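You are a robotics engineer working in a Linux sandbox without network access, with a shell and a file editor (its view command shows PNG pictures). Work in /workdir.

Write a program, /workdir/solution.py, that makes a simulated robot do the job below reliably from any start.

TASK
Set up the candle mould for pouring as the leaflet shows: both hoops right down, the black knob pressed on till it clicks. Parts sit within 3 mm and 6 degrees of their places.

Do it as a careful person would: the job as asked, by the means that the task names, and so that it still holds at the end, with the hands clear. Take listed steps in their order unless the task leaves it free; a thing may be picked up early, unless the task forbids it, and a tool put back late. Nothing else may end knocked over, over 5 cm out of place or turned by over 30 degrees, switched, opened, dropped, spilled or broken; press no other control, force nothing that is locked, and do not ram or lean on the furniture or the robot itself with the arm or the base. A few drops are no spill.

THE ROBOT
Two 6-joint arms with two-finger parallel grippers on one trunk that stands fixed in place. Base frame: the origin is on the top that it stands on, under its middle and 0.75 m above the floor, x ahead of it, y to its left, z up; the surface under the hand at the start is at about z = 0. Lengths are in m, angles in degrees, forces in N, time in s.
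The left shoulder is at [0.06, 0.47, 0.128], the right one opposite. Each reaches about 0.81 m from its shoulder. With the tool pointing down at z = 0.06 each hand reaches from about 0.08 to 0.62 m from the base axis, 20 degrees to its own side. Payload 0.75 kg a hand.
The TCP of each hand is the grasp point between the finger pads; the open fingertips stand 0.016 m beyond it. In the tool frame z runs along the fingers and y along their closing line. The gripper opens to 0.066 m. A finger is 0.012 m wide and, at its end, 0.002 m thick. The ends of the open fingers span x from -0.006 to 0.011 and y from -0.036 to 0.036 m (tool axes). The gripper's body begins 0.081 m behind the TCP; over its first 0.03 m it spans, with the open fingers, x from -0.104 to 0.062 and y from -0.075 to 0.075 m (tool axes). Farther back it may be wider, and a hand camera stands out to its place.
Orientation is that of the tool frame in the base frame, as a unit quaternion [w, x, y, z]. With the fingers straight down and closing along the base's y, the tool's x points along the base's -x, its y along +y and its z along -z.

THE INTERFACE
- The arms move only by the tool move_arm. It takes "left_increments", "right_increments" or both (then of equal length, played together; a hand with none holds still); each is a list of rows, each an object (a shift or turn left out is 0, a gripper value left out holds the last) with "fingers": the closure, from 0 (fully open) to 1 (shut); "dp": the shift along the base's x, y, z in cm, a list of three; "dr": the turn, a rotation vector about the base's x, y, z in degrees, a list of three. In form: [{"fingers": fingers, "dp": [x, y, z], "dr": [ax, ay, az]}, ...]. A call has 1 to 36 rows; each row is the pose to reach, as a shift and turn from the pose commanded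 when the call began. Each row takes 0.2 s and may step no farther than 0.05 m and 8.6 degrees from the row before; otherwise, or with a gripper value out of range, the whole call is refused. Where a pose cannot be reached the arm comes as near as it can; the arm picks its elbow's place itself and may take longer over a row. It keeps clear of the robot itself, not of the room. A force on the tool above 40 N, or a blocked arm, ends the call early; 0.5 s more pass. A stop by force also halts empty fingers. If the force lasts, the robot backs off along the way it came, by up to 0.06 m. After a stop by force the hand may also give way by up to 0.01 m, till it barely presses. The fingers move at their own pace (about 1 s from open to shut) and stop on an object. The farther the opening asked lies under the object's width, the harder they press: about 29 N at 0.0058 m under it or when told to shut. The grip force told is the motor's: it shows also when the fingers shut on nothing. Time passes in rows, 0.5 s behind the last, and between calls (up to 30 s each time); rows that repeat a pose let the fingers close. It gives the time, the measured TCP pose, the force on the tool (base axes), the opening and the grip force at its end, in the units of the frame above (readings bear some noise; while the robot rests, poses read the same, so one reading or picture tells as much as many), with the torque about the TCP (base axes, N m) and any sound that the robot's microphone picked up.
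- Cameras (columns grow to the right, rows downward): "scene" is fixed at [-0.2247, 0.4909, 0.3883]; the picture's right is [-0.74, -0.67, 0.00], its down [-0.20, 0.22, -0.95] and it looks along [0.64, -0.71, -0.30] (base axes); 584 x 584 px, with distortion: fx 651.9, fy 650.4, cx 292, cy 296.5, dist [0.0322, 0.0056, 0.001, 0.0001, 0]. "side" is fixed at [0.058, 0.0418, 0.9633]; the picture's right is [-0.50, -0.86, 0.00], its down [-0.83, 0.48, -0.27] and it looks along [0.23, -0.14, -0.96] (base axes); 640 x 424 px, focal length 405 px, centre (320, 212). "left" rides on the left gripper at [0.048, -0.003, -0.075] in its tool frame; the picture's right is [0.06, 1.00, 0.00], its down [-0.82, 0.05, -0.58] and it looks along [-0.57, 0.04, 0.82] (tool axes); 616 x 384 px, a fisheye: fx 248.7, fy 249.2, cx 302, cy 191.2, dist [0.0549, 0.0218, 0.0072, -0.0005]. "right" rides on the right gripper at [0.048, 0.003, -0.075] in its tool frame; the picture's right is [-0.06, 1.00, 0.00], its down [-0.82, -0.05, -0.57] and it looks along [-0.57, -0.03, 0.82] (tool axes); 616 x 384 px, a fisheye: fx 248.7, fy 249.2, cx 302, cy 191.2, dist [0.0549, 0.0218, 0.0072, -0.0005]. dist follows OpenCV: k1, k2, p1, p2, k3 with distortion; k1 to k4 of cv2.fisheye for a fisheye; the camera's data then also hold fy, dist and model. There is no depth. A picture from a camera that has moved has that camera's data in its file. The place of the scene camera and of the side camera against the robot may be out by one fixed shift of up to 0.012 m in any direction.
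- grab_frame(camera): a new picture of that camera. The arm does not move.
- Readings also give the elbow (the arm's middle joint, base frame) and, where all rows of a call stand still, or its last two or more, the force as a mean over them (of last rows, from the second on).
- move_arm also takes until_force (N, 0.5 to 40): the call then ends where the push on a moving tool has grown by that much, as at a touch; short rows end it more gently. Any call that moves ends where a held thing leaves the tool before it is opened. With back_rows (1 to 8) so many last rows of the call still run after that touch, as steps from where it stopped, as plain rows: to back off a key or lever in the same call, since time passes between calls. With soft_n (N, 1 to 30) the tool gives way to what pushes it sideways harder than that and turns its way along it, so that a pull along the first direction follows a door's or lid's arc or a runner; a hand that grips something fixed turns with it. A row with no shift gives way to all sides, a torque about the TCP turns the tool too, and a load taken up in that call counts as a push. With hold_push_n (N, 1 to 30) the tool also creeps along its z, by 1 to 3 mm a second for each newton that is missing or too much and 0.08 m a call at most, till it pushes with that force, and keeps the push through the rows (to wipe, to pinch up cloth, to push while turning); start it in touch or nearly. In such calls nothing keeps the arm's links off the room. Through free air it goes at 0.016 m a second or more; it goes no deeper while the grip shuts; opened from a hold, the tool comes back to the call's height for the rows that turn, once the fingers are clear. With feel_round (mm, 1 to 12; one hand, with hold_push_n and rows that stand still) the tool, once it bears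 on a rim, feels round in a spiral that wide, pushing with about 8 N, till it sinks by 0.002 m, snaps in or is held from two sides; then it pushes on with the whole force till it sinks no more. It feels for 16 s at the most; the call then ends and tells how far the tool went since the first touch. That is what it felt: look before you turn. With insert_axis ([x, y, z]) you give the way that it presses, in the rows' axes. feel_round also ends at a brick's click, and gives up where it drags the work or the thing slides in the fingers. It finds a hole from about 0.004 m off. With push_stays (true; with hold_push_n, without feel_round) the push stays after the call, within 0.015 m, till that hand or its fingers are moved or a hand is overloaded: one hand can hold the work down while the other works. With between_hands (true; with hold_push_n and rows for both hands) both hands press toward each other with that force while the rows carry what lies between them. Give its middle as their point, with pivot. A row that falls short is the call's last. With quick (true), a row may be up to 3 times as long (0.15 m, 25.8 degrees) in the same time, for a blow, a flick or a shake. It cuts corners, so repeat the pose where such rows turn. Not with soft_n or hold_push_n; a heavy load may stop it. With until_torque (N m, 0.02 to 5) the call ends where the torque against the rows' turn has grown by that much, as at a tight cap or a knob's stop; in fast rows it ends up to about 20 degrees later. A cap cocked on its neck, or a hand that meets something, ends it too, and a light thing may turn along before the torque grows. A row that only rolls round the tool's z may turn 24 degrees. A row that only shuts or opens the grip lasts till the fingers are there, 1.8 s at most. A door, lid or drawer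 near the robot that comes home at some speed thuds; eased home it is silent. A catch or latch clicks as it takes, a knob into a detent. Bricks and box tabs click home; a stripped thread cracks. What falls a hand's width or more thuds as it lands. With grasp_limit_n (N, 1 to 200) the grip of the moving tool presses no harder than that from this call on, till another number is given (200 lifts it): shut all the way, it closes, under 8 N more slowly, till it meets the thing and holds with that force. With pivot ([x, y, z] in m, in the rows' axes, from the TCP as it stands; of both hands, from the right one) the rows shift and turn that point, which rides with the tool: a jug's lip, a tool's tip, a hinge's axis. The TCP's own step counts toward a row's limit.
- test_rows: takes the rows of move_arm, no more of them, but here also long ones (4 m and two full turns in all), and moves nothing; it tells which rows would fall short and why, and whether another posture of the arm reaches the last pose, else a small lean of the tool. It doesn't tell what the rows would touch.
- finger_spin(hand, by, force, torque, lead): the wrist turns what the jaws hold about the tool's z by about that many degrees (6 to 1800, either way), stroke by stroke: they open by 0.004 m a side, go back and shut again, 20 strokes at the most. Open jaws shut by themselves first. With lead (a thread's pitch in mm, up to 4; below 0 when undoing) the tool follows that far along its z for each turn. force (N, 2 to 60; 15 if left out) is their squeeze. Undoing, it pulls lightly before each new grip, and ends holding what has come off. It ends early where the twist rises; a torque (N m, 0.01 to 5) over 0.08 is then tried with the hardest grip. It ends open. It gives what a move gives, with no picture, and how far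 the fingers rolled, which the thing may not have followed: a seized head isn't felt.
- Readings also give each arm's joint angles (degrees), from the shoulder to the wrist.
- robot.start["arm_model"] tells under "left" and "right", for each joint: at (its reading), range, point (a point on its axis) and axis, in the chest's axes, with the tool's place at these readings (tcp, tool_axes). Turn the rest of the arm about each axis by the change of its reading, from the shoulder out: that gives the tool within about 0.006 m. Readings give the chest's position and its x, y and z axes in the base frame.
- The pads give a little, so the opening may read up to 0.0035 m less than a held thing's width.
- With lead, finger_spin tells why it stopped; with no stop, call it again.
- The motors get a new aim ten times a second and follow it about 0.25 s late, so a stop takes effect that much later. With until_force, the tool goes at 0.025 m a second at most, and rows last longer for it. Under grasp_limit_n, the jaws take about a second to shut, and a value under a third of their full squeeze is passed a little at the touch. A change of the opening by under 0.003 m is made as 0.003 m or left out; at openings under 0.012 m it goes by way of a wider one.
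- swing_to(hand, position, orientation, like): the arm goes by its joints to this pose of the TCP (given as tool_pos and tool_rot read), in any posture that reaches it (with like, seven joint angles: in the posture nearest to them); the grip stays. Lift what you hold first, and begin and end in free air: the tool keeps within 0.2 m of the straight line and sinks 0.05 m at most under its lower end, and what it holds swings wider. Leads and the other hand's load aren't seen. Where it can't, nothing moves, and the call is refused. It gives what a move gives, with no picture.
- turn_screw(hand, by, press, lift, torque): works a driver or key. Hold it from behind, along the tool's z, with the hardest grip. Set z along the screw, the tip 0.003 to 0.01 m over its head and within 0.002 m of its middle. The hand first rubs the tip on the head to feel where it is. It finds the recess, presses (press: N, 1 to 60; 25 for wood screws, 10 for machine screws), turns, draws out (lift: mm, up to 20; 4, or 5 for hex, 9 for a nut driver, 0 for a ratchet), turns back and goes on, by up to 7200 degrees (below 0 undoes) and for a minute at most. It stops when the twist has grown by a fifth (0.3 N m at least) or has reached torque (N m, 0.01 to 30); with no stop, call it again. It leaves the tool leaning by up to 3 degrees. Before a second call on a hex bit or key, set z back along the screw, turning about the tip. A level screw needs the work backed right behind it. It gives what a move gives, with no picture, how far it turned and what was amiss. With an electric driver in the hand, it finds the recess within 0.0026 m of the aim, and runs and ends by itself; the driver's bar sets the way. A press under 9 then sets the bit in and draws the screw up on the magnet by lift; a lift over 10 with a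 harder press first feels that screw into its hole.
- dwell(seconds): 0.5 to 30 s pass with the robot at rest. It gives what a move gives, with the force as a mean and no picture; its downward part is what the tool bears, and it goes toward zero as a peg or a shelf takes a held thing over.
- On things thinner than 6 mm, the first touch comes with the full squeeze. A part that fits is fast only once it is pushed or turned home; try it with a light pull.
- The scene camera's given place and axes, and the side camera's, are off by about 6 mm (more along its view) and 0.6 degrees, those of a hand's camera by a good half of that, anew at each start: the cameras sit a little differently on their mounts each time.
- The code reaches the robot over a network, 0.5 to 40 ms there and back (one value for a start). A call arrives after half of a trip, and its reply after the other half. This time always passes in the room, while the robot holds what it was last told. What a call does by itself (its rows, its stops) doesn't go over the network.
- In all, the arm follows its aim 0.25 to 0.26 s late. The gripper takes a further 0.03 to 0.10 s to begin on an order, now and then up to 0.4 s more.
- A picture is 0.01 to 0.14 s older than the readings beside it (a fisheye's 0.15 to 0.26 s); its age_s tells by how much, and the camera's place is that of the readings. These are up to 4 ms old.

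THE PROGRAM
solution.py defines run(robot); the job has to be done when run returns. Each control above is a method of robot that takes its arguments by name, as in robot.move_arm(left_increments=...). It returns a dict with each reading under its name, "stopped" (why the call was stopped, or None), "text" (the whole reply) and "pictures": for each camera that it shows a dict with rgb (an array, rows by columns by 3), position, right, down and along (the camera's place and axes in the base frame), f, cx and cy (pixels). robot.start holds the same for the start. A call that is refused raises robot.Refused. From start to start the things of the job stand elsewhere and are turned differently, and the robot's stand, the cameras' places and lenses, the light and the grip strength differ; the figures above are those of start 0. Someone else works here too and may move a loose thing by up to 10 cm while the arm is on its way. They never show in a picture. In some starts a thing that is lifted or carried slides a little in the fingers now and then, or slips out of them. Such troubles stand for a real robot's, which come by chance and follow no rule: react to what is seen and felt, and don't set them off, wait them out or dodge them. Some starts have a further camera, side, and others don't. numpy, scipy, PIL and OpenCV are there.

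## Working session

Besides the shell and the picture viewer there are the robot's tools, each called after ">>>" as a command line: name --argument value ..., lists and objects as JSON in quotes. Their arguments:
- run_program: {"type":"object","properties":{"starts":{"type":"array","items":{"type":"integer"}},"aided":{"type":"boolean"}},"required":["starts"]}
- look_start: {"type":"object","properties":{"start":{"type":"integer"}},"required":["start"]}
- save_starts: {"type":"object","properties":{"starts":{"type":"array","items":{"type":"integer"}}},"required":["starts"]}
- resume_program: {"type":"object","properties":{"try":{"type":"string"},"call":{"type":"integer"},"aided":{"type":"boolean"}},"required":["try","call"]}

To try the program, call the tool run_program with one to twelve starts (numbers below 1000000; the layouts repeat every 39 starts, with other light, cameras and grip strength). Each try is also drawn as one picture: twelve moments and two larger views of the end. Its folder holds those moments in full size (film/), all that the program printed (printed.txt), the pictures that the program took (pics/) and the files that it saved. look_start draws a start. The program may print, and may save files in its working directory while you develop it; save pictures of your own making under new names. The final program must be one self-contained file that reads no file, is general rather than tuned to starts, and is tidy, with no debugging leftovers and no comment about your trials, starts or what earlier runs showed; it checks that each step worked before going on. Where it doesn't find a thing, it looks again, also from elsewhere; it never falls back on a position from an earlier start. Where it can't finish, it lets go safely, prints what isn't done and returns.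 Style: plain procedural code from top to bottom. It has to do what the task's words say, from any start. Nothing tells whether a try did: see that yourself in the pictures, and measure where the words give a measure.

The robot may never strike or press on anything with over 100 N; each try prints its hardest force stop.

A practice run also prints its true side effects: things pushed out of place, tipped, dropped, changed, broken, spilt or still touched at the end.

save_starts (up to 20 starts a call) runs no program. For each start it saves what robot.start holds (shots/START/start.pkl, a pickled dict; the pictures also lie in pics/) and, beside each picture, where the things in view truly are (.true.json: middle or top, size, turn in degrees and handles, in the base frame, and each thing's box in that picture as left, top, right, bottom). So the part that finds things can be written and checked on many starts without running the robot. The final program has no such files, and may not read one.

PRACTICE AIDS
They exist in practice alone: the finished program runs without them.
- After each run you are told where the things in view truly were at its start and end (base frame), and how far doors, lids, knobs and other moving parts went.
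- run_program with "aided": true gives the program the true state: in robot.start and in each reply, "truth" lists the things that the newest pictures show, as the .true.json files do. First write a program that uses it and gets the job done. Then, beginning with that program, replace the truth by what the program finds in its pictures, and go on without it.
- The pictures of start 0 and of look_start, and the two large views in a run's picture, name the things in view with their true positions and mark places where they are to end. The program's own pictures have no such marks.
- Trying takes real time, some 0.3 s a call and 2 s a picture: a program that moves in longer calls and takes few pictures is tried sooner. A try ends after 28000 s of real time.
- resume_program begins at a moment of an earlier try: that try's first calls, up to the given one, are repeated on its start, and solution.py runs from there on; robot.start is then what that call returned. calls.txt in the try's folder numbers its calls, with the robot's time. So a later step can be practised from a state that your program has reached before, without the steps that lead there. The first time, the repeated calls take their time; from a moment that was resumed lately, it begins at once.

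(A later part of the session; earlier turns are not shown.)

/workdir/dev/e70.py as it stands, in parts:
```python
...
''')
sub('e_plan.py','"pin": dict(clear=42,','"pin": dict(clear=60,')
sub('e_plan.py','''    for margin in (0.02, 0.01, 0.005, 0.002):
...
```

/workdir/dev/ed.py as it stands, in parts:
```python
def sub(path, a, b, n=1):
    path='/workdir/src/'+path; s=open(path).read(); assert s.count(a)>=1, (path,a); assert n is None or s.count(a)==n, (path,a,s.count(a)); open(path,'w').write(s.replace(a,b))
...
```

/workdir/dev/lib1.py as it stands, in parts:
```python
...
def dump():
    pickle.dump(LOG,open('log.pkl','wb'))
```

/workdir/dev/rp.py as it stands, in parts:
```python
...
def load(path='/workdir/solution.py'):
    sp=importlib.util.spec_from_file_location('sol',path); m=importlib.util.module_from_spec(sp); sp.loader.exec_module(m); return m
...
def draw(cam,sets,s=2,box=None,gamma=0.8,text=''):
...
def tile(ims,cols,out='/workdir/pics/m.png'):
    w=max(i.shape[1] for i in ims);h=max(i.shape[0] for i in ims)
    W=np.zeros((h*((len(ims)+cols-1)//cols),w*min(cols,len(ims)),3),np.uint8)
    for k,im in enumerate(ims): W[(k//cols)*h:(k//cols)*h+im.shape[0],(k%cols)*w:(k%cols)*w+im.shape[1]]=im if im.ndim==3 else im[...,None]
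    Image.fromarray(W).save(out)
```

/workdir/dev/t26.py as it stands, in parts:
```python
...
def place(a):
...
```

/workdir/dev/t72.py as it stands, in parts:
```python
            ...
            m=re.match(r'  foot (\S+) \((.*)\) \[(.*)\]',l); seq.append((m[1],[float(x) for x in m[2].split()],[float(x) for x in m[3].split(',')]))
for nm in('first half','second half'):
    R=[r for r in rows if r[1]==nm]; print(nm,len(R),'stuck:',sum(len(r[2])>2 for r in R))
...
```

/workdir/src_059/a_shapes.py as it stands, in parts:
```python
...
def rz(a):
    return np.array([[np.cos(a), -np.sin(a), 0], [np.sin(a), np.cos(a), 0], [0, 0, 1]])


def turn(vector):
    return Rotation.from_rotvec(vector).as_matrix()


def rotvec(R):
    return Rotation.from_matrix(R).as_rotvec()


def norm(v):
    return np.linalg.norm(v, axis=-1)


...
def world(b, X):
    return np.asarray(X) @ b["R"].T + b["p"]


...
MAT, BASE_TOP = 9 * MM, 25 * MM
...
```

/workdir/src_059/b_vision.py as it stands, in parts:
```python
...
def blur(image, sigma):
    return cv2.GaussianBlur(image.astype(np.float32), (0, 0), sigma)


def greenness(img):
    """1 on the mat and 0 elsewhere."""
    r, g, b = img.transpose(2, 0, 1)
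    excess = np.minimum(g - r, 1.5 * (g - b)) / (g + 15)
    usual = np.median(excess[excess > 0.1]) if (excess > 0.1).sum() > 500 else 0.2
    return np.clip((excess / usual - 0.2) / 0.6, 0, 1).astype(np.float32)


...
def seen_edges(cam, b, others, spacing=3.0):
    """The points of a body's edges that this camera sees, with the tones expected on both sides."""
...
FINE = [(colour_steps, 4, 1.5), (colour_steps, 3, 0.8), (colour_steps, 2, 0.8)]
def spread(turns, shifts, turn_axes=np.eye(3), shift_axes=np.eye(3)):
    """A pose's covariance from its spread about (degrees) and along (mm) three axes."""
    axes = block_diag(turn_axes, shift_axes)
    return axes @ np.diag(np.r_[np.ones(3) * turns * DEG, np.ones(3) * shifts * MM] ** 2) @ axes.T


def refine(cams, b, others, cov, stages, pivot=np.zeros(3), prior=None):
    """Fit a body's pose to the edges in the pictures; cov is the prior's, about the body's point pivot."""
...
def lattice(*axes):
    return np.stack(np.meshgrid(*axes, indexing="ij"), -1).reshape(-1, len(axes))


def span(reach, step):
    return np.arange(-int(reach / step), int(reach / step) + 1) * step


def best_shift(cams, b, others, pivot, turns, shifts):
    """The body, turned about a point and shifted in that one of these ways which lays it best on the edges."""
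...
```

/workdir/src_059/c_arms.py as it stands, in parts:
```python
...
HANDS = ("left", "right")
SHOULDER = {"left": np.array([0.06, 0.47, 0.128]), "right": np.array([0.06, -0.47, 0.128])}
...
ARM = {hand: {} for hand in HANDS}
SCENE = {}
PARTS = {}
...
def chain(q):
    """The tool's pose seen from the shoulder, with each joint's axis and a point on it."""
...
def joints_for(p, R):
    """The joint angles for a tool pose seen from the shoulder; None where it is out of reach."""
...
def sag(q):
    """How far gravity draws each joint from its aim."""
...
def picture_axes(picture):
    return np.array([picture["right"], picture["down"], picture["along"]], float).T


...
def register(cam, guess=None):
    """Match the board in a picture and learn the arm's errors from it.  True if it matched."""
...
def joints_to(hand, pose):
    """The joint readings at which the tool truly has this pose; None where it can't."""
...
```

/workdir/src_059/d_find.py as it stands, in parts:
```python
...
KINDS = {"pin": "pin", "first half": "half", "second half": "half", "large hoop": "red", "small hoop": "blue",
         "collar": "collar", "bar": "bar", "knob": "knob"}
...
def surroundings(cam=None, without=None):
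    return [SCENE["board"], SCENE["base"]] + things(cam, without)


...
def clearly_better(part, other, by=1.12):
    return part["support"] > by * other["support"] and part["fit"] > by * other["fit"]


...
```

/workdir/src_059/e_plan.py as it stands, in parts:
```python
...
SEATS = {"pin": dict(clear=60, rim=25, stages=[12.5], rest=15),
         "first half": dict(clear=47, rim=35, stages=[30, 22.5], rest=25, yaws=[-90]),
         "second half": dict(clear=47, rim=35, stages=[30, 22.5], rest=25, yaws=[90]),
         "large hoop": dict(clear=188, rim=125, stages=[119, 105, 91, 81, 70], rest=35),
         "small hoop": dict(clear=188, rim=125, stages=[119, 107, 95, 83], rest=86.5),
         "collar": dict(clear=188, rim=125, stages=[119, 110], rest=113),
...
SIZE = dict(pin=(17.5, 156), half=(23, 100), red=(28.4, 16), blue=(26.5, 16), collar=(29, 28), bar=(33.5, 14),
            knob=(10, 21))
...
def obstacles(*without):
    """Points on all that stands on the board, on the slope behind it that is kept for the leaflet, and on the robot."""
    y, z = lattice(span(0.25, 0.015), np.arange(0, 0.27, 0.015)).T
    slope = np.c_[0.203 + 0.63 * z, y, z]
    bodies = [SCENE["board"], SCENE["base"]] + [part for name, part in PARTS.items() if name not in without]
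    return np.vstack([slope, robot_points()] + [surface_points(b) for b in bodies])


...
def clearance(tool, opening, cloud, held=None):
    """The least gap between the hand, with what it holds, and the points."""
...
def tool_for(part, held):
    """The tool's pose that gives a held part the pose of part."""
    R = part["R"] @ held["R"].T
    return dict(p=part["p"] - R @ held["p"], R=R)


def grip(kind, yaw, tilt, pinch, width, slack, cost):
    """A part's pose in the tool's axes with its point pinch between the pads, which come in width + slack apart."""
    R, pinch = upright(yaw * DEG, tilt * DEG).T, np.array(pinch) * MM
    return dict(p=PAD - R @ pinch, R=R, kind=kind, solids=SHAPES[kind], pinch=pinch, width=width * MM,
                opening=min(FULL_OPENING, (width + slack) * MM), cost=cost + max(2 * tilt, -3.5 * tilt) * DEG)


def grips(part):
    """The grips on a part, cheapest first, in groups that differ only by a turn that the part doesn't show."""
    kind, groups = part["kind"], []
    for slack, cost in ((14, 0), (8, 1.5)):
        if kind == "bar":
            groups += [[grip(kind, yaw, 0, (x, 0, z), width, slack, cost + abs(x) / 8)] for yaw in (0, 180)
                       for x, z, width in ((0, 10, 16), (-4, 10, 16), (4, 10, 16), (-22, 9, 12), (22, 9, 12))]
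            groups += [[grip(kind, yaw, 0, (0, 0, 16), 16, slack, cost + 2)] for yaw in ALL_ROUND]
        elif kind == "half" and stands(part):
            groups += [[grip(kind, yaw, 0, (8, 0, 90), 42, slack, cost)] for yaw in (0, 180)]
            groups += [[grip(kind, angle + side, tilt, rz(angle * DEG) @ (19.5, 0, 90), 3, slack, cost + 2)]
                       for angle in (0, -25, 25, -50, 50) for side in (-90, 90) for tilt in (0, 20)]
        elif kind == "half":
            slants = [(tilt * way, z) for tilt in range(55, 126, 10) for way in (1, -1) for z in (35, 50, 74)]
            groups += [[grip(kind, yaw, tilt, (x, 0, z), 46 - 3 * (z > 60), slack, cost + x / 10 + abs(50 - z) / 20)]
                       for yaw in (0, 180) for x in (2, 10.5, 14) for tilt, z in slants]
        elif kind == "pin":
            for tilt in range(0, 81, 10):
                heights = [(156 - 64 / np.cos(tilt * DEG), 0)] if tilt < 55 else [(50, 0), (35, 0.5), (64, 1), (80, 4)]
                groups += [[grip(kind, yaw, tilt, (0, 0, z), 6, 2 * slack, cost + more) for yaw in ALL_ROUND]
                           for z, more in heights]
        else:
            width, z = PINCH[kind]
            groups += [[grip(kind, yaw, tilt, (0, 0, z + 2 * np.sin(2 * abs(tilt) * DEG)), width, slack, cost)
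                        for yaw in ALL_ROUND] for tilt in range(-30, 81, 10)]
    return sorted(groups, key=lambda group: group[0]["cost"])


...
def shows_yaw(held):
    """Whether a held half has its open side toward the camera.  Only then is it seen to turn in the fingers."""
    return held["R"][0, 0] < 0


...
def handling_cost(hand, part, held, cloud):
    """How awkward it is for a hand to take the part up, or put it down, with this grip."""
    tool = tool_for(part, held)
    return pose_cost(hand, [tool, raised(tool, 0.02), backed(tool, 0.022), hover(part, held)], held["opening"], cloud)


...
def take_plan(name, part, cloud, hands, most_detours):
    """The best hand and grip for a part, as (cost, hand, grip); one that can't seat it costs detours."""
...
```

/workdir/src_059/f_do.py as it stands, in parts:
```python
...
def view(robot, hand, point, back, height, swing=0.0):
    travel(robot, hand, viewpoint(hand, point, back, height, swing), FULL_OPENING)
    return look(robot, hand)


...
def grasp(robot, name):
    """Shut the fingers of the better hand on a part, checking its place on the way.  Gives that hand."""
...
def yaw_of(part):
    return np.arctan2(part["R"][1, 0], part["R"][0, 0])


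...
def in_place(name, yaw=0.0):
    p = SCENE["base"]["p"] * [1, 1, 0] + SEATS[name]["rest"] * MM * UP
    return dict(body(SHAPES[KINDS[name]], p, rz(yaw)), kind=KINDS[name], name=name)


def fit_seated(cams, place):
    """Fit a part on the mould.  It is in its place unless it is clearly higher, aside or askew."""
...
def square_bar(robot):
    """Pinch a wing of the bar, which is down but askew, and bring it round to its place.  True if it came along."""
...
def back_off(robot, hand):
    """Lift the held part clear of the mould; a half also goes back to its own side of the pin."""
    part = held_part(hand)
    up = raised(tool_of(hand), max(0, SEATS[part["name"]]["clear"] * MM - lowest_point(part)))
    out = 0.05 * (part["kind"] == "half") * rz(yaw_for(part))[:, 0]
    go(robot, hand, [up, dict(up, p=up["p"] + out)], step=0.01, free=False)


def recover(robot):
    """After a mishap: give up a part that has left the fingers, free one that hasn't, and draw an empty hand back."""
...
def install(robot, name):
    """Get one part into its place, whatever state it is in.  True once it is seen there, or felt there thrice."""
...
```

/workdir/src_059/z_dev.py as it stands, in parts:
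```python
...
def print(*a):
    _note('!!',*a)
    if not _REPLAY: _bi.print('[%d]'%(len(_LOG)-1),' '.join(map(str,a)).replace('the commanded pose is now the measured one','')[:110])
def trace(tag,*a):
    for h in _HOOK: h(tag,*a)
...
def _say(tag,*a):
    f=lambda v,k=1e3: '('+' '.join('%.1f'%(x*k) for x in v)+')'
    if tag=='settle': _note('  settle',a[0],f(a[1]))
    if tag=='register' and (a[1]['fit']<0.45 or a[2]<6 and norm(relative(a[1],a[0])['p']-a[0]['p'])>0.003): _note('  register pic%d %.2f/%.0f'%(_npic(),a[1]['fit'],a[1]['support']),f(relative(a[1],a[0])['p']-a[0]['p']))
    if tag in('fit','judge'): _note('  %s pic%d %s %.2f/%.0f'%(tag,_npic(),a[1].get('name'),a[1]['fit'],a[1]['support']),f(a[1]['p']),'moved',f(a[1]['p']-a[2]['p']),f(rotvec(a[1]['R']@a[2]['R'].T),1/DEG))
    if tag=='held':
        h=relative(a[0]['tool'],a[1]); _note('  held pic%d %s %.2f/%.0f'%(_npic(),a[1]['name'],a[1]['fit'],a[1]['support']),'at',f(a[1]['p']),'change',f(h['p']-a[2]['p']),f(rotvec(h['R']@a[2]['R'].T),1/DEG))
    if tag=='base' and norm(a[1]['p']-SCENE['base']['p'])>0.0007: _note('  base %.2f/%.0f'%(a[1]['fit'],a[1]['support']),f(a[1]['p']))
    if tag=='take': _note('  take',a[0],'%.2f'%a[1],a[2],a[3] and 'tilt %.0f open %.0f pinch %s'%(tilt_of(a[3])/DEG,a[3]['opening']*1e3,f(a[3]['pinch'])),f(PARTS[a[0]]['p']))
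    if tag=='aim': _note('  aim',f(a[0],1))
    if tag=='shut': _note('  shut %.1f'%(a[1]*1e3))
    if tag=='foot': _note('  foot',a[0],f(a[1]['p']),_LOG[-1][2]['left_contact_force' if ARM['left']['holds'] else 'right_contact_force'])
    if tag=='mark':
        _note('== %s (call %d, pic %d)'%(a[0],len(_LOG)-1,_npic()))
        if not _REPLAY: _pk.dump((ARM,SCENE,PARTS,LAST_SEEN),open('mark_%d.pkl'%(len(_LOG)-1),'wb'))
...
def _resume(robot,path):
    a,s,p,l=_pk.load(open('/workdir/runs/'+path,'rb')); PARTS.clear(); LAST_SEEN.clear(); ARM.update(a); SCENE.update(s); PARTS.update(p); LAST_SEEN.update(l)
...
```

```bash
cd /workdir; cat dev/rp.py | head -40; cat runs/062_start759/pics/141_right.json | head -c 600; ls runs/063_start759 | tr '\n' ' '; sed -n 325,470p src/f_do.py
```

```text
import pickle,sys,os,numpy as np,cv2,importlib.util
from PIL import Image
np.set_printoptions(precision=2,suppress=True,linewidth=200)
os.environ['REPLAY']='1'
def load(path='/workdir/solution.py'):
    sp=importlib.util.spec_from_file_location('sol',path); m=importlib.util.module_from_spec(sp); sp.loader.exec_module(m); return m
class End(BaseException): pass
class Fake:
    Refused=type('Refused',(Exception,),{})
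    def __init__(s,run): s.L=pickle.load(open(f'/workdir/runs/{run}/log.pkl','rb')); s.start=s.L[0][2]; s.i=0
    def __getattr__(s,n):
        def call(**k):
            s.i+=1
            if s.i>=len(s.L) or s.L[s.i][0]!=n: print('replay ends at',s.i,n); raise End()
            return s.L[s.i][2]
        return call
def draw(cam,sets,s=2,box=None,gamma=0.8,text=''):
    x0,y0,x1,y1=box or (0,0,616,384)
    im=(255*(np.clip(cam['img'][y0:y1,x0:x1],0,255)/255.)**gamma).astype(np.uint8)
    im=cv2.resize(im,None,fx=s,fy=s,interpolation=cv2.INTER_CUBIC)
    for uv,col in sets:
        for u,v in uv:
            if abs(u)<2000 and abs(v)<2000: cv2.circle(im,(int(((u-x0+.5)*s-.5)*16),int(((v-y0+.5)*s-.5)*16)),10,col,-1,cv2.LINE_AA,4)
    cv2.putText(im,text,(4,14),0,.5,(255,255,0),1,cv2.LINE_AA)
    return im
def tile(ims,cols,out='/workdir/pics/m.png'):
    w=max(i.shape[1] for i in ims);h=max(i.shape[0] for i in ims)
    W=np.zeros((h*((len(ims)+cols-1)//cols),w*min(cols,len(ims)),3),np.uint8)
    for k,im in enumerate(ims): W[(k//cols)*h:(k//cols)*h+im.shape[0],(k%cols)*w:(k%cols)*w+im.shape[1]]=im if im.ndim==3 else im[...,None]
    Image.fromarray(W).save(out)
{"position": [0.3216, -0.166, 0.3143], "right": [-0.9907, -0.1347, 0.0151], "down": [-0.1023, 0.8161, 0.5688], "along": [-0.0889, 0.562, -0.8224], "f": 248.7, "cx": 302.0, "cy": 191.2, "fy": 249.2, "dist": [0.0549, 0.0218, 0.0072, -0.0005], "model": "fisheye", "age_s": 0.18}calls.txt film film.png log.pkl mark_107.pkl mark_111.pkl mark_117.pkl mark_141.pkl mark_145.pkl mark_151.pkl mark_163.pkl mark_167.pkl mark_173.pkl mark_183.pkl mark_187.pkl mark_194.pkl mark_204.pkl mark_208.pkl mark_216.pkl mark_222.pkl mark_231.pkl mark_240.pkl mark_244.pkl mark_25.pkl mark_31.pkl mark_43.pkl mark_47.pkl mark_55.pkl mark_62.pkl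 mark_70.pkl mark_84.pkl mark_88.pkl mark_94.pkl notes.txt pics printed.txt solution.py     allowed = np.array(SEATS[part["name"]].get("yaws", [yaw_of(part) / DEG])) * DEG
    return allowed[np.abs(wrap(allowed - yaw_of(part))).argmin()]


def in_place(name, yaw=0.0):
    p = SCENE["base"]["p"] * [1, 1, 0] + SEATS[name]["rest"] * MM * UP
    return dict(body(SHAPES[KINDS[name]], p, rz(yaw)), kind=KINDS[name], name=name)


def fit_seated(cams, place):
    """Fit a part on the mould.  It is in its place unless it is clearly higher, aside or askew."""
    seat, others = SEATS[place["name"]], surroundings(None, place["name"])
    play = 12 if place["name"] in UNGUIDED else 0
    tilt, spin = dict(pin=(6, 0), half=(6, 30), bar=(0, 15), knob=(6, 0)).get(place["kind"], (21, 0))
    shifts = lattice(span(play, 1), span(play, 1), np.arange(-2, seat["rim"] - seat["rest"] + 6)) * MM
    turns = lattice(span(tilt, 3), span(tilt, 3), span(spin, 3)) * DEG
    yaws = range(-60, 91, 30) if place["kind"] == "bar" else [0]
    guesses = [dict(place, R=rz(yaw * DEG) @ place["R"]) for yaw in yaws]
    guesses += [best_shift(cams, part, others, part["p"], np.zeros((1, 3)), shifts) for part in guesses]
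    guesses = [best_shift(cams, part, others, part["p"], turns, np.outer(span(4, 1), UP) * MM) for part in guesses]
    cov = spread([2, 2, 4], [0.6 + play / 8, 0.6 + play / 8, 3])
    there, *moved = (refine(cams, part, others, cov, FINE) for part in [place] + guesses)
    best = max(moved, key=lambda part: part["support"] * part["fit"])
    return best if clearly_better(best, there) else there


def judge(robot, name):
    """Look at the mould from two sides and note where the part has come to rest.  True if that is its place."""
    place, height = in_place(name, yaw_for(PARTS[name])), 0.16 if SEATS[name]["rest"] < 100 else 0.21
    cams = [view(robot, "right", place["p"], 0.09, height, swing * DEG) for swing in (-35, 35)]
    least_fit = 0.36 if PARTS[name].get("guessed") else 0.25
    PARTS[name] = part = fit_seated(cams, place)
    trace("judge", cams[-1], part, place)
    if part["fit"] < least_fit:
        lose(name, "it isn't on the mould")
    error, (aside, askew) = relative(place, part), (2, 3.5) if name in UNGUIDED else (3, 4.5)
    if norm(error["p"][:2]) > aside * MM or abs(error["p"][2]) > 2.5 * MM or norm(rotvec(error["R"])) > askew * DEG:
        return False
    PARTS[name] = place
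    return name != "knob" or clicked()


def ease_down(robot, name):
    """Grip a part that sits too high or askew on the mould, straighten it and press it down.  True if it went."""
    hand = grasp(robot, name)
    yaw, rest = yaw_for(held_part(hand)), SEATS[name]["rest"]
    for z in (foot_height(hand) + 2, rest - 5):
        go(robot, hand, [over_base(hand, z, yaw)], step=0.004, free=False)
    trace("foot", "ease", held_part(hand))
    down = press_home(robot, hand, yaw) if name == "knob" else foot_height(hand) < rest + 2.5
    leave_seated(robot, hand, name, yaw)
    return down


def bar_is_down():
    capped = "knob" in PARTS and on_mould(PARTS["knob"])
    return capped or PARTS["bar"]["p"][2] < (SEATS["bar"]["rest"] + 2.5) * MM


def square_bar(robot):
    """Pinch a wing of the bar, which is down but askew, and bring it round to its place.  True if it came along."""
    place, cloud = in_place("bar", yaw_for(PARTS["bar"])), obstacles("bar")
    bar = dict(in_place("bar", yaw_of(PARTS["bar"])), p=np.r_[PARTS["bar"]["p"][:2], place["p"][2]])
    wings = [grip("bar", yaw, 0, (x, 0, 9), 12, 14, 0) for yaw in (0, 180) for x in (-26, 26)]
    cost, held = cheapest((handling_cost("right", bar, held, cloud) + handling_cost("right", place, held, cloud), held)
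                          for held in wings)
    if cost == np.inf:
        raise RuntimeError("its wings are out of reach")
    travel(robot, "right", hover(bar, held), held["opening"])
    look(robot, "right")
    go(robot, "right", [hover(bar, held), tool_for(bar, held)], step=0.012)
    settle(robot, "right", tool_for(bar, held), PAD, 1.0 * MM, 3)
    set_fingers(robot, "right", 0)
    trace("shut", "right", ARM["right"]["opening"])
    pinched = gripping("right", held)
    if pinched:
        go(robot, "right", [tool_for(place, held)], step=0.004, free=False)
        settle(robot, "right", tool_for(place, held), held["p"], 0.7 * MM, 4)
        PARTS["bar"] = place
    set_fingers(robot, "right", held["opening"])
    withdraw(robot, "right")
    return pinched


def back_off(robot, hand):
    """Lift the held part clear of the mould; a half also goes back to its own side of the pin."""
    part = held_part(hand)
    up = raised(tool_of(hand), max(0, SEATS[part["name"]]["clear"] * MM - lowest_point(part)))
    out = 0.05 * (part["kind"] == "half") * rz(yaw_for(part))[:, 0]
    go(robot, hand, [up, dict(up, p=up["p"] + out)], step=0.01, free=False)


def recover(robot):
    """After a mishap: give up a part that has left the fingers, free one that hasn't, and draw an empty hand back."""
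    for hand, arm in ARM.items():
        if arm["holds"]:
            heed(robot.dwell(seconds=1.5))
            part = held_part(hand)
            if not gripping(hand, part):
                LAST_SEEN[part["name"]], arm["holds"] = middle(part) * [1, 1, 0], None
                if norm(part["p"][:2]) < 0.02:
                    PARTS[part["name"]] = dict(part, p=part["p"] * UP, R=rz(yaw_for(part)), guessed=True)
            elif norm(middle(part)[:2]) < 0.04:
                back_off(robot, hand)
            elif foot_height(hand) < 80 and clearance(tool_of(hand), 0, obstacles(), arm["holds"]) < 3 * MM:
                go(robot, hand, [raised(tool_of(hand), 0.03)], step=0.01, free=False)
        if not arm["holds"] and tool_of(hand)["p"][2] < 0.2:
            set_fingers(robot, hand, min(FULL_OPENING, arm["opening"] + 0.006))
            withdraw(robot, hand)


def install(robot, name):
    """Get one part into its place, whatever state it is in.  True once it is seen there, or felt there thrice."""
    felt, sought, troubled = 0, 0, False
    for _ in range(40):
        trace("mark", name)
        try:
            if troubled:
                troubled = False
                recover(robot)
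            hand = next((hand for hand in HANDS if ARM[hand]["holds"]), None)
            if hand:
                held = ARM[hand]["holds"]
                cost, yaw = seat_plan(hand, held["name"], held, obstacles())
                if held["name"] != name or cost > DETOUR[held["kind"]]:
                    put_down(robot, hand, name)
                else:
                    seat_part(robot, hand, name, yaw)
            elif name not in PARTS:
                if not search(robot, name, sought):
                    if sought == 2:
                        raise LookupError("it is nowhere to be seen")
                    print(f"{name}: it isn't on the board; it may have fallen onto the mould")
                    PARTS[name], sought = dict(in_place(name), guessed=True), sought + 1
            elif not on_mould(PARTS[name]):
                take(robot, first_to_take(name))
            elif judge(robot, name) or felt == 3:
                return True
            elif name == "bar" and bar_is_down():
                felt += square_bar(robot)
            else:
                felt += ease_down(robot, name)
        except RuntimeError as trouble:
            print(f"{name}: {trouble}")
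            troubled = True
    return False
```

```bash
cd /workdir/dev; cat > t73.py <<'E'
from rp import *
import json,time,glob
S=load(); S._resume(None,'063_start759/mark_94.pkl'); S.ARM['right']['holds']=None
MM,DEG,UP=S.MM,S.DEG,S.UP
def cam_of(p,run='062_start759'):
    j=json.load(open(f'../runs/{run}/pics/{p:03d}_right.json')); rgb=np.array(Image.open(f'../runs/{run}/pics/{p:03d}_right.png').convert('RGB'))
    arm=S.ARM['right']; R=S.turn(S.rotvec(S.picture_axes(j)))@arm['mount']['R'].T; pos=np.array(j['position'])-R@arm['mount']['p']
    q=S.joints_for(pos-S.SHOULDER['right'],R); img=S.blur(rgb*arm['gains'],0.6)
    cam=dict(arm['lens'],hand='right',q=q,opening=0.066,img=img,green=S.greenness(img)); ok=S.register(cam); return cam
C={p:cam_of(p) for p in (132,135,139,141,144,214,216,218,242,245,247,249)}
pickle.dump((C,S.ARM,S.SCENE,S.PARTS),open('/tmp/c759.pkl','wb'))
E
python3 t73.py; cat > t74.py <<'E'
from rp import *
import time
S=load(); C,a,s,p=pickle.load(open('/tmp/c759.pkl','rb')); S.ARM.update(a); S.SCENE.update(s); S.PARTS.update(p)
from types import SimpleNamespace
globals().update({k:getattr(S,k) for k in dir(S) if not k.startswith('_') and k not in('print',)})
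def fit_strayed(cams, place):
    others, top = surroundings(None, place["name"]), 100 * MM * UP
    shifts = lattice(span(18, 1.5), span(18, 1.5), [0, 5, 10]) * MM
    leans, lifts = lattice(span(9, 1.5), span(9, 1.5), [0]) * DEG, np.outer(span(3, 1.5), UP) * MM
    fits = []
    for spin in span(60, 10):
        part = dict(place, R=rz(spin * DEG) @ place["R"])
        part = best_shift(cams, part, others, part["p"], np.zeros((1, 3)), shifts)
        part = best_shift(cams, part, others, world(part, top), leans, lifts)
        fits.append(refine(cams, part, others, spread(3, 2), FINE, top))
    for f in sorted(fits,key=lambda p:-p['support']*p['fit'])[:4]: print('    ',say(f))
    return max(fits, key=lambda part: part["support"] * part["fit"])
def say(f): return '%.2f/%.0f'%(f['fit'],f['support']),f['p']*1e3,world(f,[0,0,.1])*1e3,'yaw %.0f'%(yaw_of(f)/DEG)
ims=[]
for ps in ((132,135),(141,144),(139,141,144),(132,135,141,144),(242,245,247,249)):
    cams=[C[p] for p in ps]; place=in_place('second half',90*DEG); t=time.time()
    print(ps,'old',say(fit_seated(cams,place)),time.time()-t); t=time.time()
    f=fit_strayed(cams,place); print(ps,'new',say(f),time.time()-t)
    for c in cams[-2:]: ims.append(draw(c,[(seen_edges(c,f,surroundings(None,'second half'))['uv'],(255,0,255))],2.2,(200,30,400,230),text=str(ps)))
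tile(ims,4)
E
python3 t74.py
```

```text
(132, 135) old ('0.33/85', array([ 0.09,  0.15, 33.87]), array([  1.13,  -5.92, 133.68]), 'yaw 89') 0.33133935928344727
     ('0.32/106', array([ 3.9 ,  6.38, 29.54]), array([  2.07,  -0.38, 129.29]), 'yaw 69')
     ('0.28/97', array([ 3.46,  1.98, 30.49]), array([  2.09,  -2.05, 130.4 ]), 'yaw 62')
     ('0.26/95', array([ 5.28,  2.23, 30.42]), array([  2.98,  -3.8 , 130.21]), 'yaw 52')
     ('0.24/101', array([ 0.75, -7.93, 31.39]), array([  1.82,  -0.5 , 131.1 ]), 'yaw 30')
(132, 135) new ('0.32/106', array([ 3.9 ,  6.38, 29.54]), array([  2.07,  -0.38, 129.29]), 'yaw 69') 1.3030226230621338
(141, 144) old ('0.46/94', array([-0.18, -0.18, 25.56]), array([  0.73,  -2.04, 125.54]), 'yaw 85') 0.30830979347229004
     ('0.42/176', array([ 3.77,  2.08, 34.6 ]), array([  0.5 ,  -6.09, 134.21]), 'yaw 68')
     ('0.45/145', array([-0.5 , -2.92, 25.33]), array([  3.13,  -4.71, 125.25]), 'yaw 121')
     ('0.51/124', array([-0.96,  0.23, 24.79]), array([  1.13,  -2.2 , 124.74]), 'yaw 84')
     ('0.48/124', array([ 9.9 , -3.61, 30.35]), array([  2.06,  -5.7 , 130.02]), 'yaw 125')
(141, 144) new ('0.42/176', array([ 3.77,  2.08, 34.6 ]), array([  0.5 ,  -6.09, 134.21]), 'yaw 68') 1.2548580169677734
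(139, 141, 144) old ('0.40/110', array([ 0.12, -0.34, 25.35]), array([  0.77,  -1.81, 125.34]), 'yaw 86') 0.42736101150512695
     ('0.59/305', array([-3.47,  4.96, 33.36]), array([  1.11,  -5.76, 132.68]), 'yaw 64')
     ('0.44/230', array([-1.12, -1.12, 33.7 ]), array([  0.69,  -5.82, 133.57]), 'yaw 57')
     ('0.46/152', array([-1.45,  0.38, 24.97]), array([  1.34,  -2.36, 124.89]), 'yaw 84')
     ('0.37/149', array([10.81,  5.13, 26.14]), array([  0.66,  -2.54, 125.33]), 'yaw 75')
(139, 141, 144) new ('0.59/305', array([-3.47,  4.96, 33.36]), array([  1.11,  -5.76, 132.68]), 'yaw 64') 1.7891438007354736
(132, 135, 141, 144) old ('0.39/205', array([-0.3 ,  0.36, 33.8 ]), array([  0.69,  -5.76, 133.61]), 'yaw 84') 0.5497462749481201
     ('0.53/365', array([-3.63,  4.67, 33.54]), array([  1.06,  -5.68, 132.89]), 'yaw 63')
     ('0.43/304', array([ 5.71,  7.71, 32.6 ]), array([  0.83,  -5.57, 131.59]), 'yaw 63')
     ('0.42/236', array([-1.99,  4.95, 33.52]), array([  0.81,  -5.74, 132.9 ]), 'yaw 79')
     ('0.37/243', array([-0.51, -3.13, 32.21]), array([  3.55,  -4.19, 132.12]), 'yaw 119')
(132, 135, 141, 144) new ('0.53/365', array([-3.63,  4.67, 33.54]), array([  1.06,  -5.68, 132.89]), 'yaw 63') 2.532766103744507
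(242, 245, 247, 249) old ('0.30/164', array([ 0.08, -0.3 , 31.46]), array([  5.28,  -4.27, 131.24]), 'yaw 90') 0.6297423839569092
     ('0.40/330', array([ 1.66,  5.43, 32.98]), array([  1.92,  -4.79, 132.46]), 'yaw 58')
     ('0.35/276', array([ 1.56, -1.58, 33.82]), array([  1.63,  -5.42, 133.75]), 'yaw 69')
     ('0.29/273', array([ 1.24, -5.55, 34.16]), array([  2.01,  -5.07, 134.16]), 'yaw 130')
     ('0.37/216', array([-4.21,  3.06, 33.78]), array([  2.14,  -5.41, 133.22]), 'yaw 79')
(242, 245, 247, 249) new ('0.40/330', array([ 1.66,  5.43, 32.98]), array([  1.92,  -4.79, 132.46]), 'yaw 58') 2.685657501220703
```

View /workdir/pics/m.png

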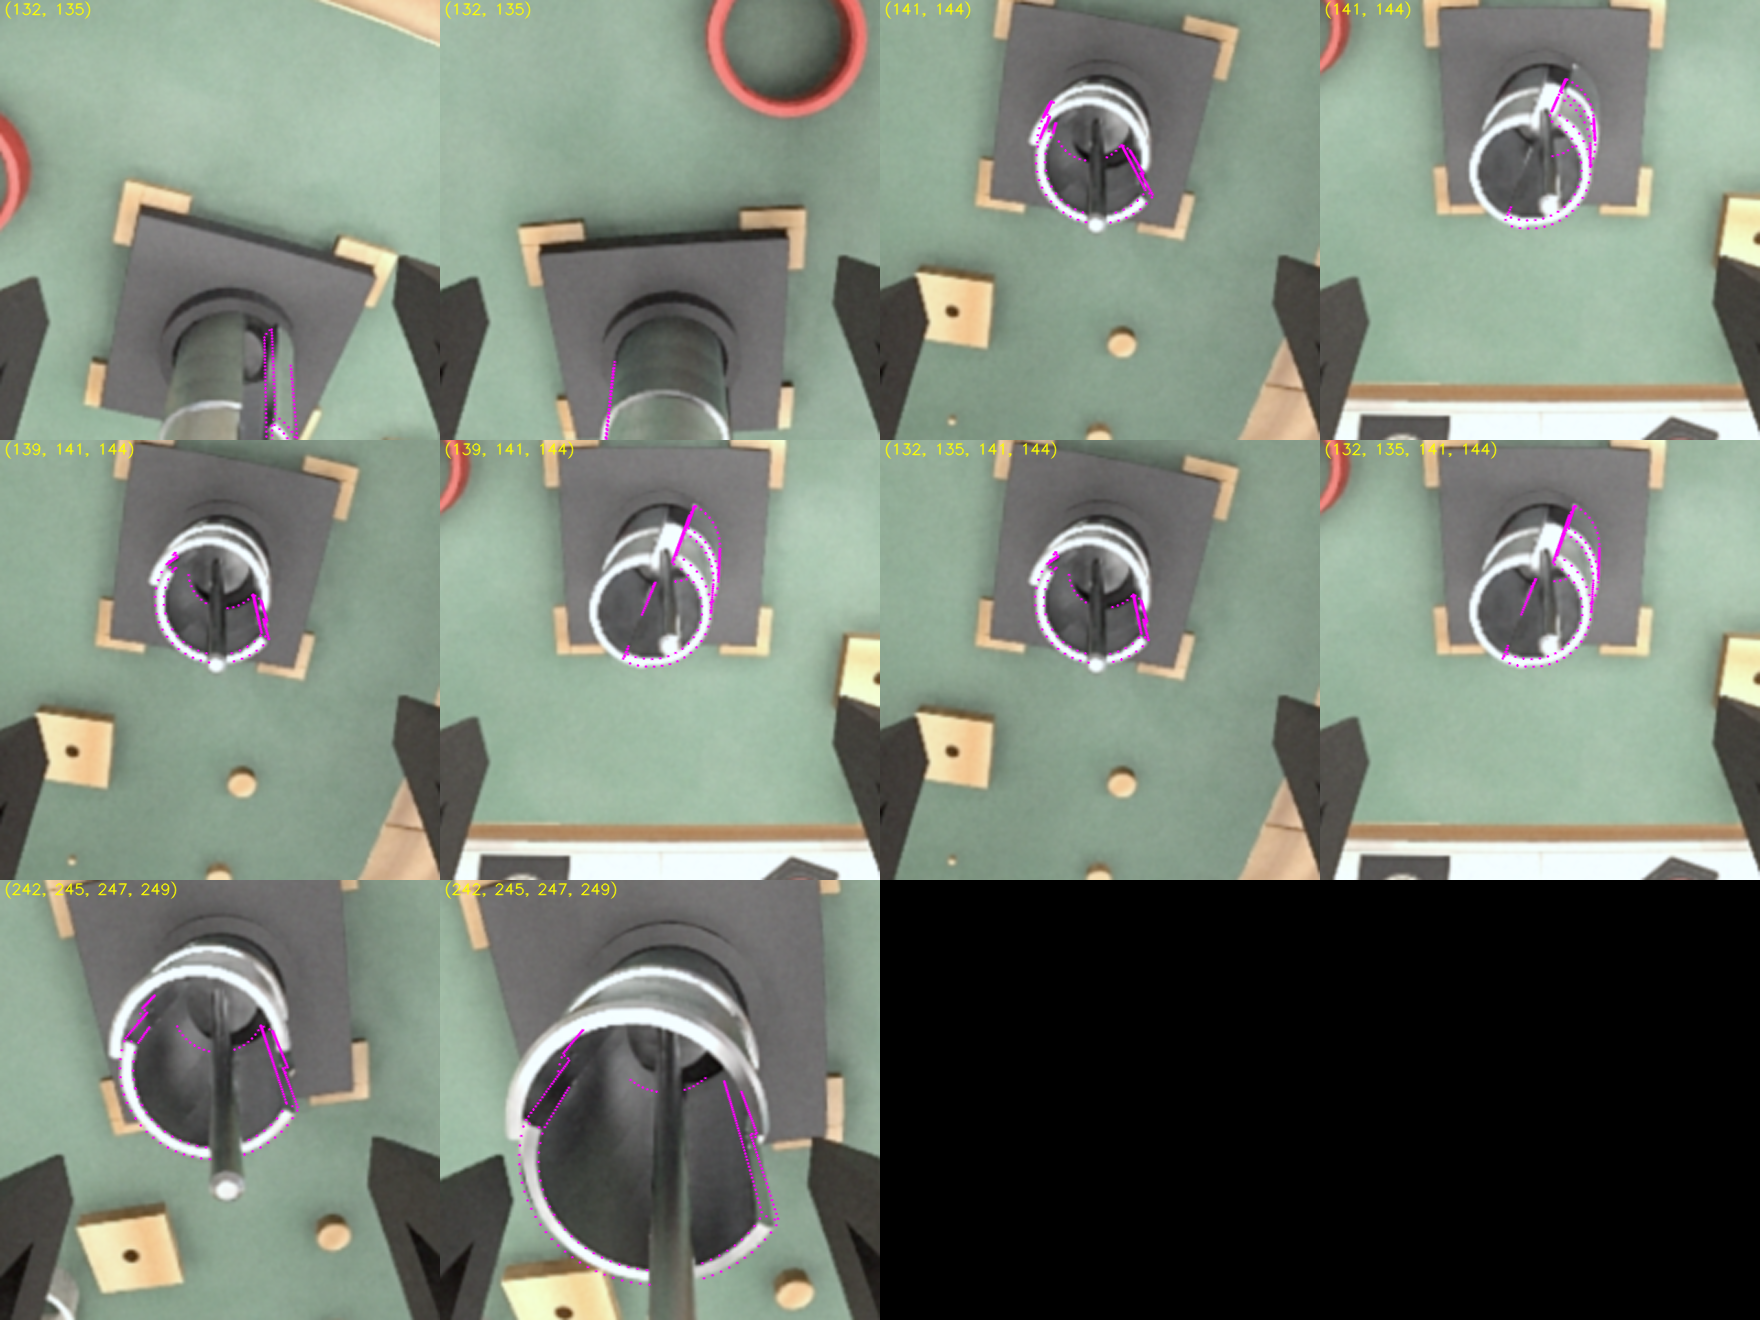

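```bash
cd /workdir/dev; cat > /tmp/e1.py <<'E'
from ed import *
sub('f_do.py','''def judge(robot, name):''','''def fit_strayed(cams, place):
    """Fit a half that has slipped onto the base.  It may stand aside, high, turned and leaning; its top shows best."""
    others, top, fits = surroundings(None, place["name"]), SIZE["half"][1] * MM * UP, []
    wide, near = lattice(span(18, 1.5), span(18, 1.5), [0, 5, 10]) * MM, lattice(*[span(1.5, 1.5)] * 3) * MM
    leans = lattice(span(9, 1.5), span(9, 1.5), span(5, 5)) * DEG
    for spin in span(60, 10):
        part = best_shift(cams, dict(place, R=rz(spin * DEG) @ place["R"]), others, place["p"], np.zeros((1, 3)), wide)
        part = best_shift(cams, part, others, world(part, top), leans, near)
        fits.append(refine(cams, part, others, spread(3, 2), FINE, top))
    best, seated = max(fits, key=lambda part: part["support"] * part["fit"]), fit_seated(cams, place)
    trace("judge", cams[-1], best, place)
    trace("judge", cams[-1], seated, place)
    return best if clearly_better(best, seated) else seated


def judge(robot, name):''')
sub('f_do.py','''    least_fit = 0.36 if PARTS[name].get("guessed") else 0.25
    PARTS[name] = part = fit_seated(cams, place)
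''','''    fit, least_fit = fit_seated, 0.36 if PARTS[name].get("guessed") else 0.25
    if PARTS[name].get("guessed") and KINDS[name] == "half":
        cams += [view(robot, "right", place["p"], 0.0, 0.24, swing * DEG) for swing in (50, -50)]
        fit = fit_strayed
    PARTS[name] = part = fit(cams, place)
''')
sub('f_do.py','''                felt += square_bar(robot)
''','''                felt += square_bar(robot)
            elif KINDS[name] == "half" and PARTS[name]["p"][2] > (SEATS[name]["rest"] + 4) * MM:
                back_off(robot, grasp(robot, name))
                if name == "second half" and not install(robot, "first half"):
                    break
''')
sub('e_plan.py','''            groups += [[grip(kind, yaw, 0, (8, 0, 90), 42, slack, cost)] for yaw in (0, 180)]
''','''            pinches = [(8, 90, 0)] + [(8, 95, 1), (12, 95, 2), (8, 99, 2), (12, 99, 3)] * int(norm(part["p"][:2]) < 0.03)
            groups += [[grip(kind, yaw, 0, (x, 0, z), 42, slack, cost + more)]
                       for yaw in (0, 180) for x, z, more in pinches]
''')
E
PYTHONPATH=. python3 /tmp/e1.py; cd ..; ./build.sh; cd dev; cat > t75.py <<'E'
from rp import *
import time
S=load(); C,a,s,p=pickle.load(open('/tmp/c759.pkl','rb')); S.ARM.update(a); S.SCENE.update(s); S.PARTS.update(p)
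globals().update({k:getattr(S,k) for k in dir(S) if not k.startswith('_') and k not in('print',)})
def say(f): return '%.2f/%.0f'%(f['fit'],f['support']),f['p']*1e3,world(f,[0,0,.1])*1e3,'yaw %.0f'%(yaw_of(f)/DEG)
for ps in ((132,135,141,144),(214,216,141,144),(242,245,247,249)):
    cams=[C[p] for p in ps]; place=in_place('second half',90*DEG); t=time.time()
    f=fit_strayed(cams,place); print(ps,'new',say(f),time.time()-t)
    cloud=obstacles('second half')
    for g in grips(f):
        h=g[0]
        if h['width']>0.03 and joints_to('right',tool_for(f,h)) is not None: print('   ',h['pinch']*1e3,h['opening'],'gap %.1f'%(1e3*clearance(tool_for(f,h),h['opening'],cloud)),'cost %.1f'%handling_cost('right',f,h,cloud),h['cost'],shows_yaw(h))
    c,hand,h=take_plan('second half',f,cloud,HANDS,2); print(c,hand,h and h['pinch'])
E
python3 t75.py
```

```text
  judge pic0 second half 0.56/384 (-4.4 4.3 33.7) moved (-4.5 4.1 8.7) (4.9 4.5 -27.4)
  judge pic0 second half 0.39/205 (-0.3 0.4 33.8) moved (-0.3 0.2 8.8) (3.5 0.8 -6.4)
(132, 135, 141, 144) new ('0.56/384', array([-4.41,  4.25, 33.68]), array([  1.09,  -5.8 , 133.02]), 'yaw 62') 7.250049829483032
    [ 8.  0. 90.] 0.056 gap 7.7 cost 1.3 0.0 True
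    [ 8.  0. 95.] 0.056 gap 8.9 cost 1.0 1.0 True
    [ 8.  0. 90.] 0.05 gap 5.4 cost 2.1 1.5 True
    [12.  0. 95.] 0.056 gap 9.5 cost 0.9 2.0 True
    [ 8.  0. 99.] 0.056 gap 9.0 cost 1.0 2.0 True
    [ 8.  0. 95.] 0.05 gap 6.4 cost 1.7 2.5 True
    [12.  0. 99.] 0.056 gap 10.0 cost 0.8 3.0 True
    [12.  0. 95.] 0.05 gap 6.5 cost 1.6 3.5 True
    [ 8.  0. 99.] 0.05 gap 7.0 cost 1.5 3.5 True
    [12.  0. 99.] 0.05 gap 7.0 cost 1.5 4.5 True
1.3176984997359267 right [0.01 0.   0.09]
  judge pic0 second half 0.54/372 (-3.9 4.4 33.7) moved (-3.9 4.2 8.7) (5.0 4.2 -26.7)
  judge pic0 second half 0.38/198 (0.2 0.1 33.8) moved (0.2 -0.0 8.8) (3.4 0.4 -3.5)
(214, 216, 141, 144) new ('0.54/372', array([-3.9 ,  4.35, 33.66]), array([  1.13,  -5.77, 133.01]), 'yaw 63') 7.049837589263916
    [ 8.  0. 90.] 0.056 gap 7.5 cost 1.3 0.0 True
    [ 8.  0. 95.] 0.056 gap 8.6 cost 1.0 1.0 True
    [ 8.  0. 90.] 0.05 gap 5.1 cost 2.2 1.5 True
    [12.  0. 95.] 0.056 gap 9.5 cost 0.9 2.0 True
    [ 8.  0. 99.] 0.056 gap 8.8 cost 1.0 2.0 True
    [ 8.  0. 95.] 0.05 gap 6.5 cost 1.6 2.5 True
    [12.  0. 99.] 0.056 gap 10.0 cost 0.8 3.0 True
    [12.  0. 95.] 0.05 gap 6.6 cost 1.6 3.5 True
    [ 8.  0. 99.] 0.05 gap 6.9 cost 1.5 3.5 True
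    [12.  0. 99.] 0.05 gap 7.0 cost 1.5 4.5 True
1.3714413555362766 right [0.01 0.   0.09]
  judge pic0 second half 0.57/412 (-3.9 3.1 33.3) moved (-3.9 3.0 8.3) (3.3 4.8 -33.3)
  judge pic0 second half 0.30/164 (0.1 -0.3 31.5) moved (0.0 -0.4 6.5) (2.3 3.0 -0.0)
(242, 245, 247, 249) new ('0.57/412', array([-3.86,  3.09, 33.31]), array([  2.39,  -4.66, 132.81]), 'yaw 57') 8.123132705688477
    [ 8.  0. 90.] 0.056 gap 10.0 cost 0.8 0.0 True
    [ 8.  0. 95.] 0.056 gap 10.4 cost 0.7 1.0 True
    [ 8.  0. 90.] 0.05 gap 7.0 cost 1.5 1.5 True
    [12.  0. 95.] 0.056 gap 10.4 cost 0.7 2.0 True
    [ 8.  0. 99.] 0.056 gap 11.0 cost 0.6 2.0 True
    [ 8.  0. 95.] 0.05 gap 7.4 cost 1.3 2.5 True
    [12.  0. 99.] 0.056 gap 11.0 cost 0.6 3.0 True
    [12.  0. 95.] 0.05 gap 7.4 cost 1.3 3.5 True
    [ 8.  0. 99.] 0.05 gap 8.0 cost 1.2 3.5 True
    [12.  0. 99.] 0.05 gap 8.0 cost 1.2 4.5 True
0.817047607137351 right [0.01 0.   0.09]
```

```bash
cd /workdir/dev; cat > /tmp/e2.py <<'E'
from ed import *
sub('e_plan.py','''            pinches = [(8, 90, 0)] + [(8, 95, 1), (12, 95, 2), (8, 99, 2), (12, 99, 3)] * int(norm(part["p"][:2]) < 0.03)
            groups += [[grip(kind, yaw, 0, (x, 0, z), 42, slack, cost + more)]
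                       for yaw in (0, 180) for x, z, more in pinches]
''','''            pinch = (10, 0, 98) if perched(part) else (8, 0, 90)
            groups += [[grip(kind, yaw, 0, pinch, 42, slack, cost)] for yaw in (0, 180)]
''')
sub('e_plan.py','''def grips(part):''','''def perched(part):
    """Whether a part is a half that stands on the socket's rim.  It may be caught in the other, but for its top."""
    return part["kind"] == "half" and part["p"][2] > BASE_TOP + 4 * MM


def grips(part):''')
sub('f_do.py','''            elif KINDS[name] == "half" and PARTS[name]["p"][2] > (SEATS[name]["rest"] + 4) * MM:
''','''            elif perched(PARTS[name]):
''')
E
PYTHONPATH=. python3 /tmp/e2.py; cd ..; cat > /tmp/pre1.py <<'E'

ONLY=4
def prelude(robot):
    arm=ARM['right']; arm['aim']=chain(arm['q']-sag(arm['q'])+arm['bias'])
    recover(robot)
E
./mkresume.sh 063_start759 94 "second half" /tmp/pre1.py
```

```text
(no output)
```

>>> resume_program --try "062_start759" --call 102

```text
start 759: the program ran to its end; ended at 491 s after 78 calls; force stops 0; side effects: none; picture: runs/064_start759/film.png
truly, at the start (base frame, m): wick pin middle [0.326, 0.064, 0.087], turned -171.0 degrees; mould half middle [0.187, 0.001, 0.059], turned 89.0 degrees; mould half middle [0.202, 0.122, 0.059], turned 29.0 degrees; large hoop middle [0.265, -0.245, 0.017], turned -90.0 degrees; small hoop middle [0.173, -0.266, 0.017], turned -138.0 degrees; pouring collar middle [0.454, 0.04, 0.023], turned -167.0 degrees; centring bar middle [0.376, -0.405, 0.016], turned 151.0 degrees; wick knob middle [0.32, 0.202, 0.02], turned -33.0 degrees; tea towel middle [0.371, 0.5, 0.003], its own corners [[0.486, 0.667, 0.001], [0.481, 0.665, 0.003], [0.482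, 0.659, 0.004], [0.482, 0.654, 0.006]], 26% lying open; mould base middle [0.315, -0.115, 0.022], turned -90.0 degrees; ball finial middle [0.41, -0.16, 0.672], turned -90.0 degrees; mould kit board middle [0.335, -0.115, 0.011], turned -90.0 degrees; pillar candle middle [0.41, -0.08, 0.695], turned -90.0 degrees; lantern kit board middle [0.525, -0.115, 0.662], turned -90.0 degrees
truly, at the end (base frame, m): wick pin middle [0.316, -0.114, 0.093], turned -169.0 degrees; mould half middle [0.316, -0.103, 0.075], turned 89.0 degrees; mould half middle [0.315, -0.126, 0.075], turned -91.0 degrees; large hoop middle [0.315, -0.114, 0.043], turned -30.0 degrees; small hoop middle [0.173, -0.266, 0.017], turned -138.0 degrees; pouring collar middle [0.454, 0.04, 0.023], turned -167.0 degrees; centring bar middle [0.376, -0.405, 0.016], turned 151.0 degrees; wick knob middle [0.32, 0.202, 0.02], turned -33.0 degrees; tea towel middle [0.371, 0.5, 0.003], its own corners [[0.486, 0.667, 0.001], [0.481, 0.665, 0.003], [0.482, 0.659, 0.004], [0.482, 0.654, 0.006]], 26% lying open
[19] first half: it has swung in the fingers
[22] first half: it has swung in the fingers
[78] Not done: small hoop, collar, bar, knob
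```

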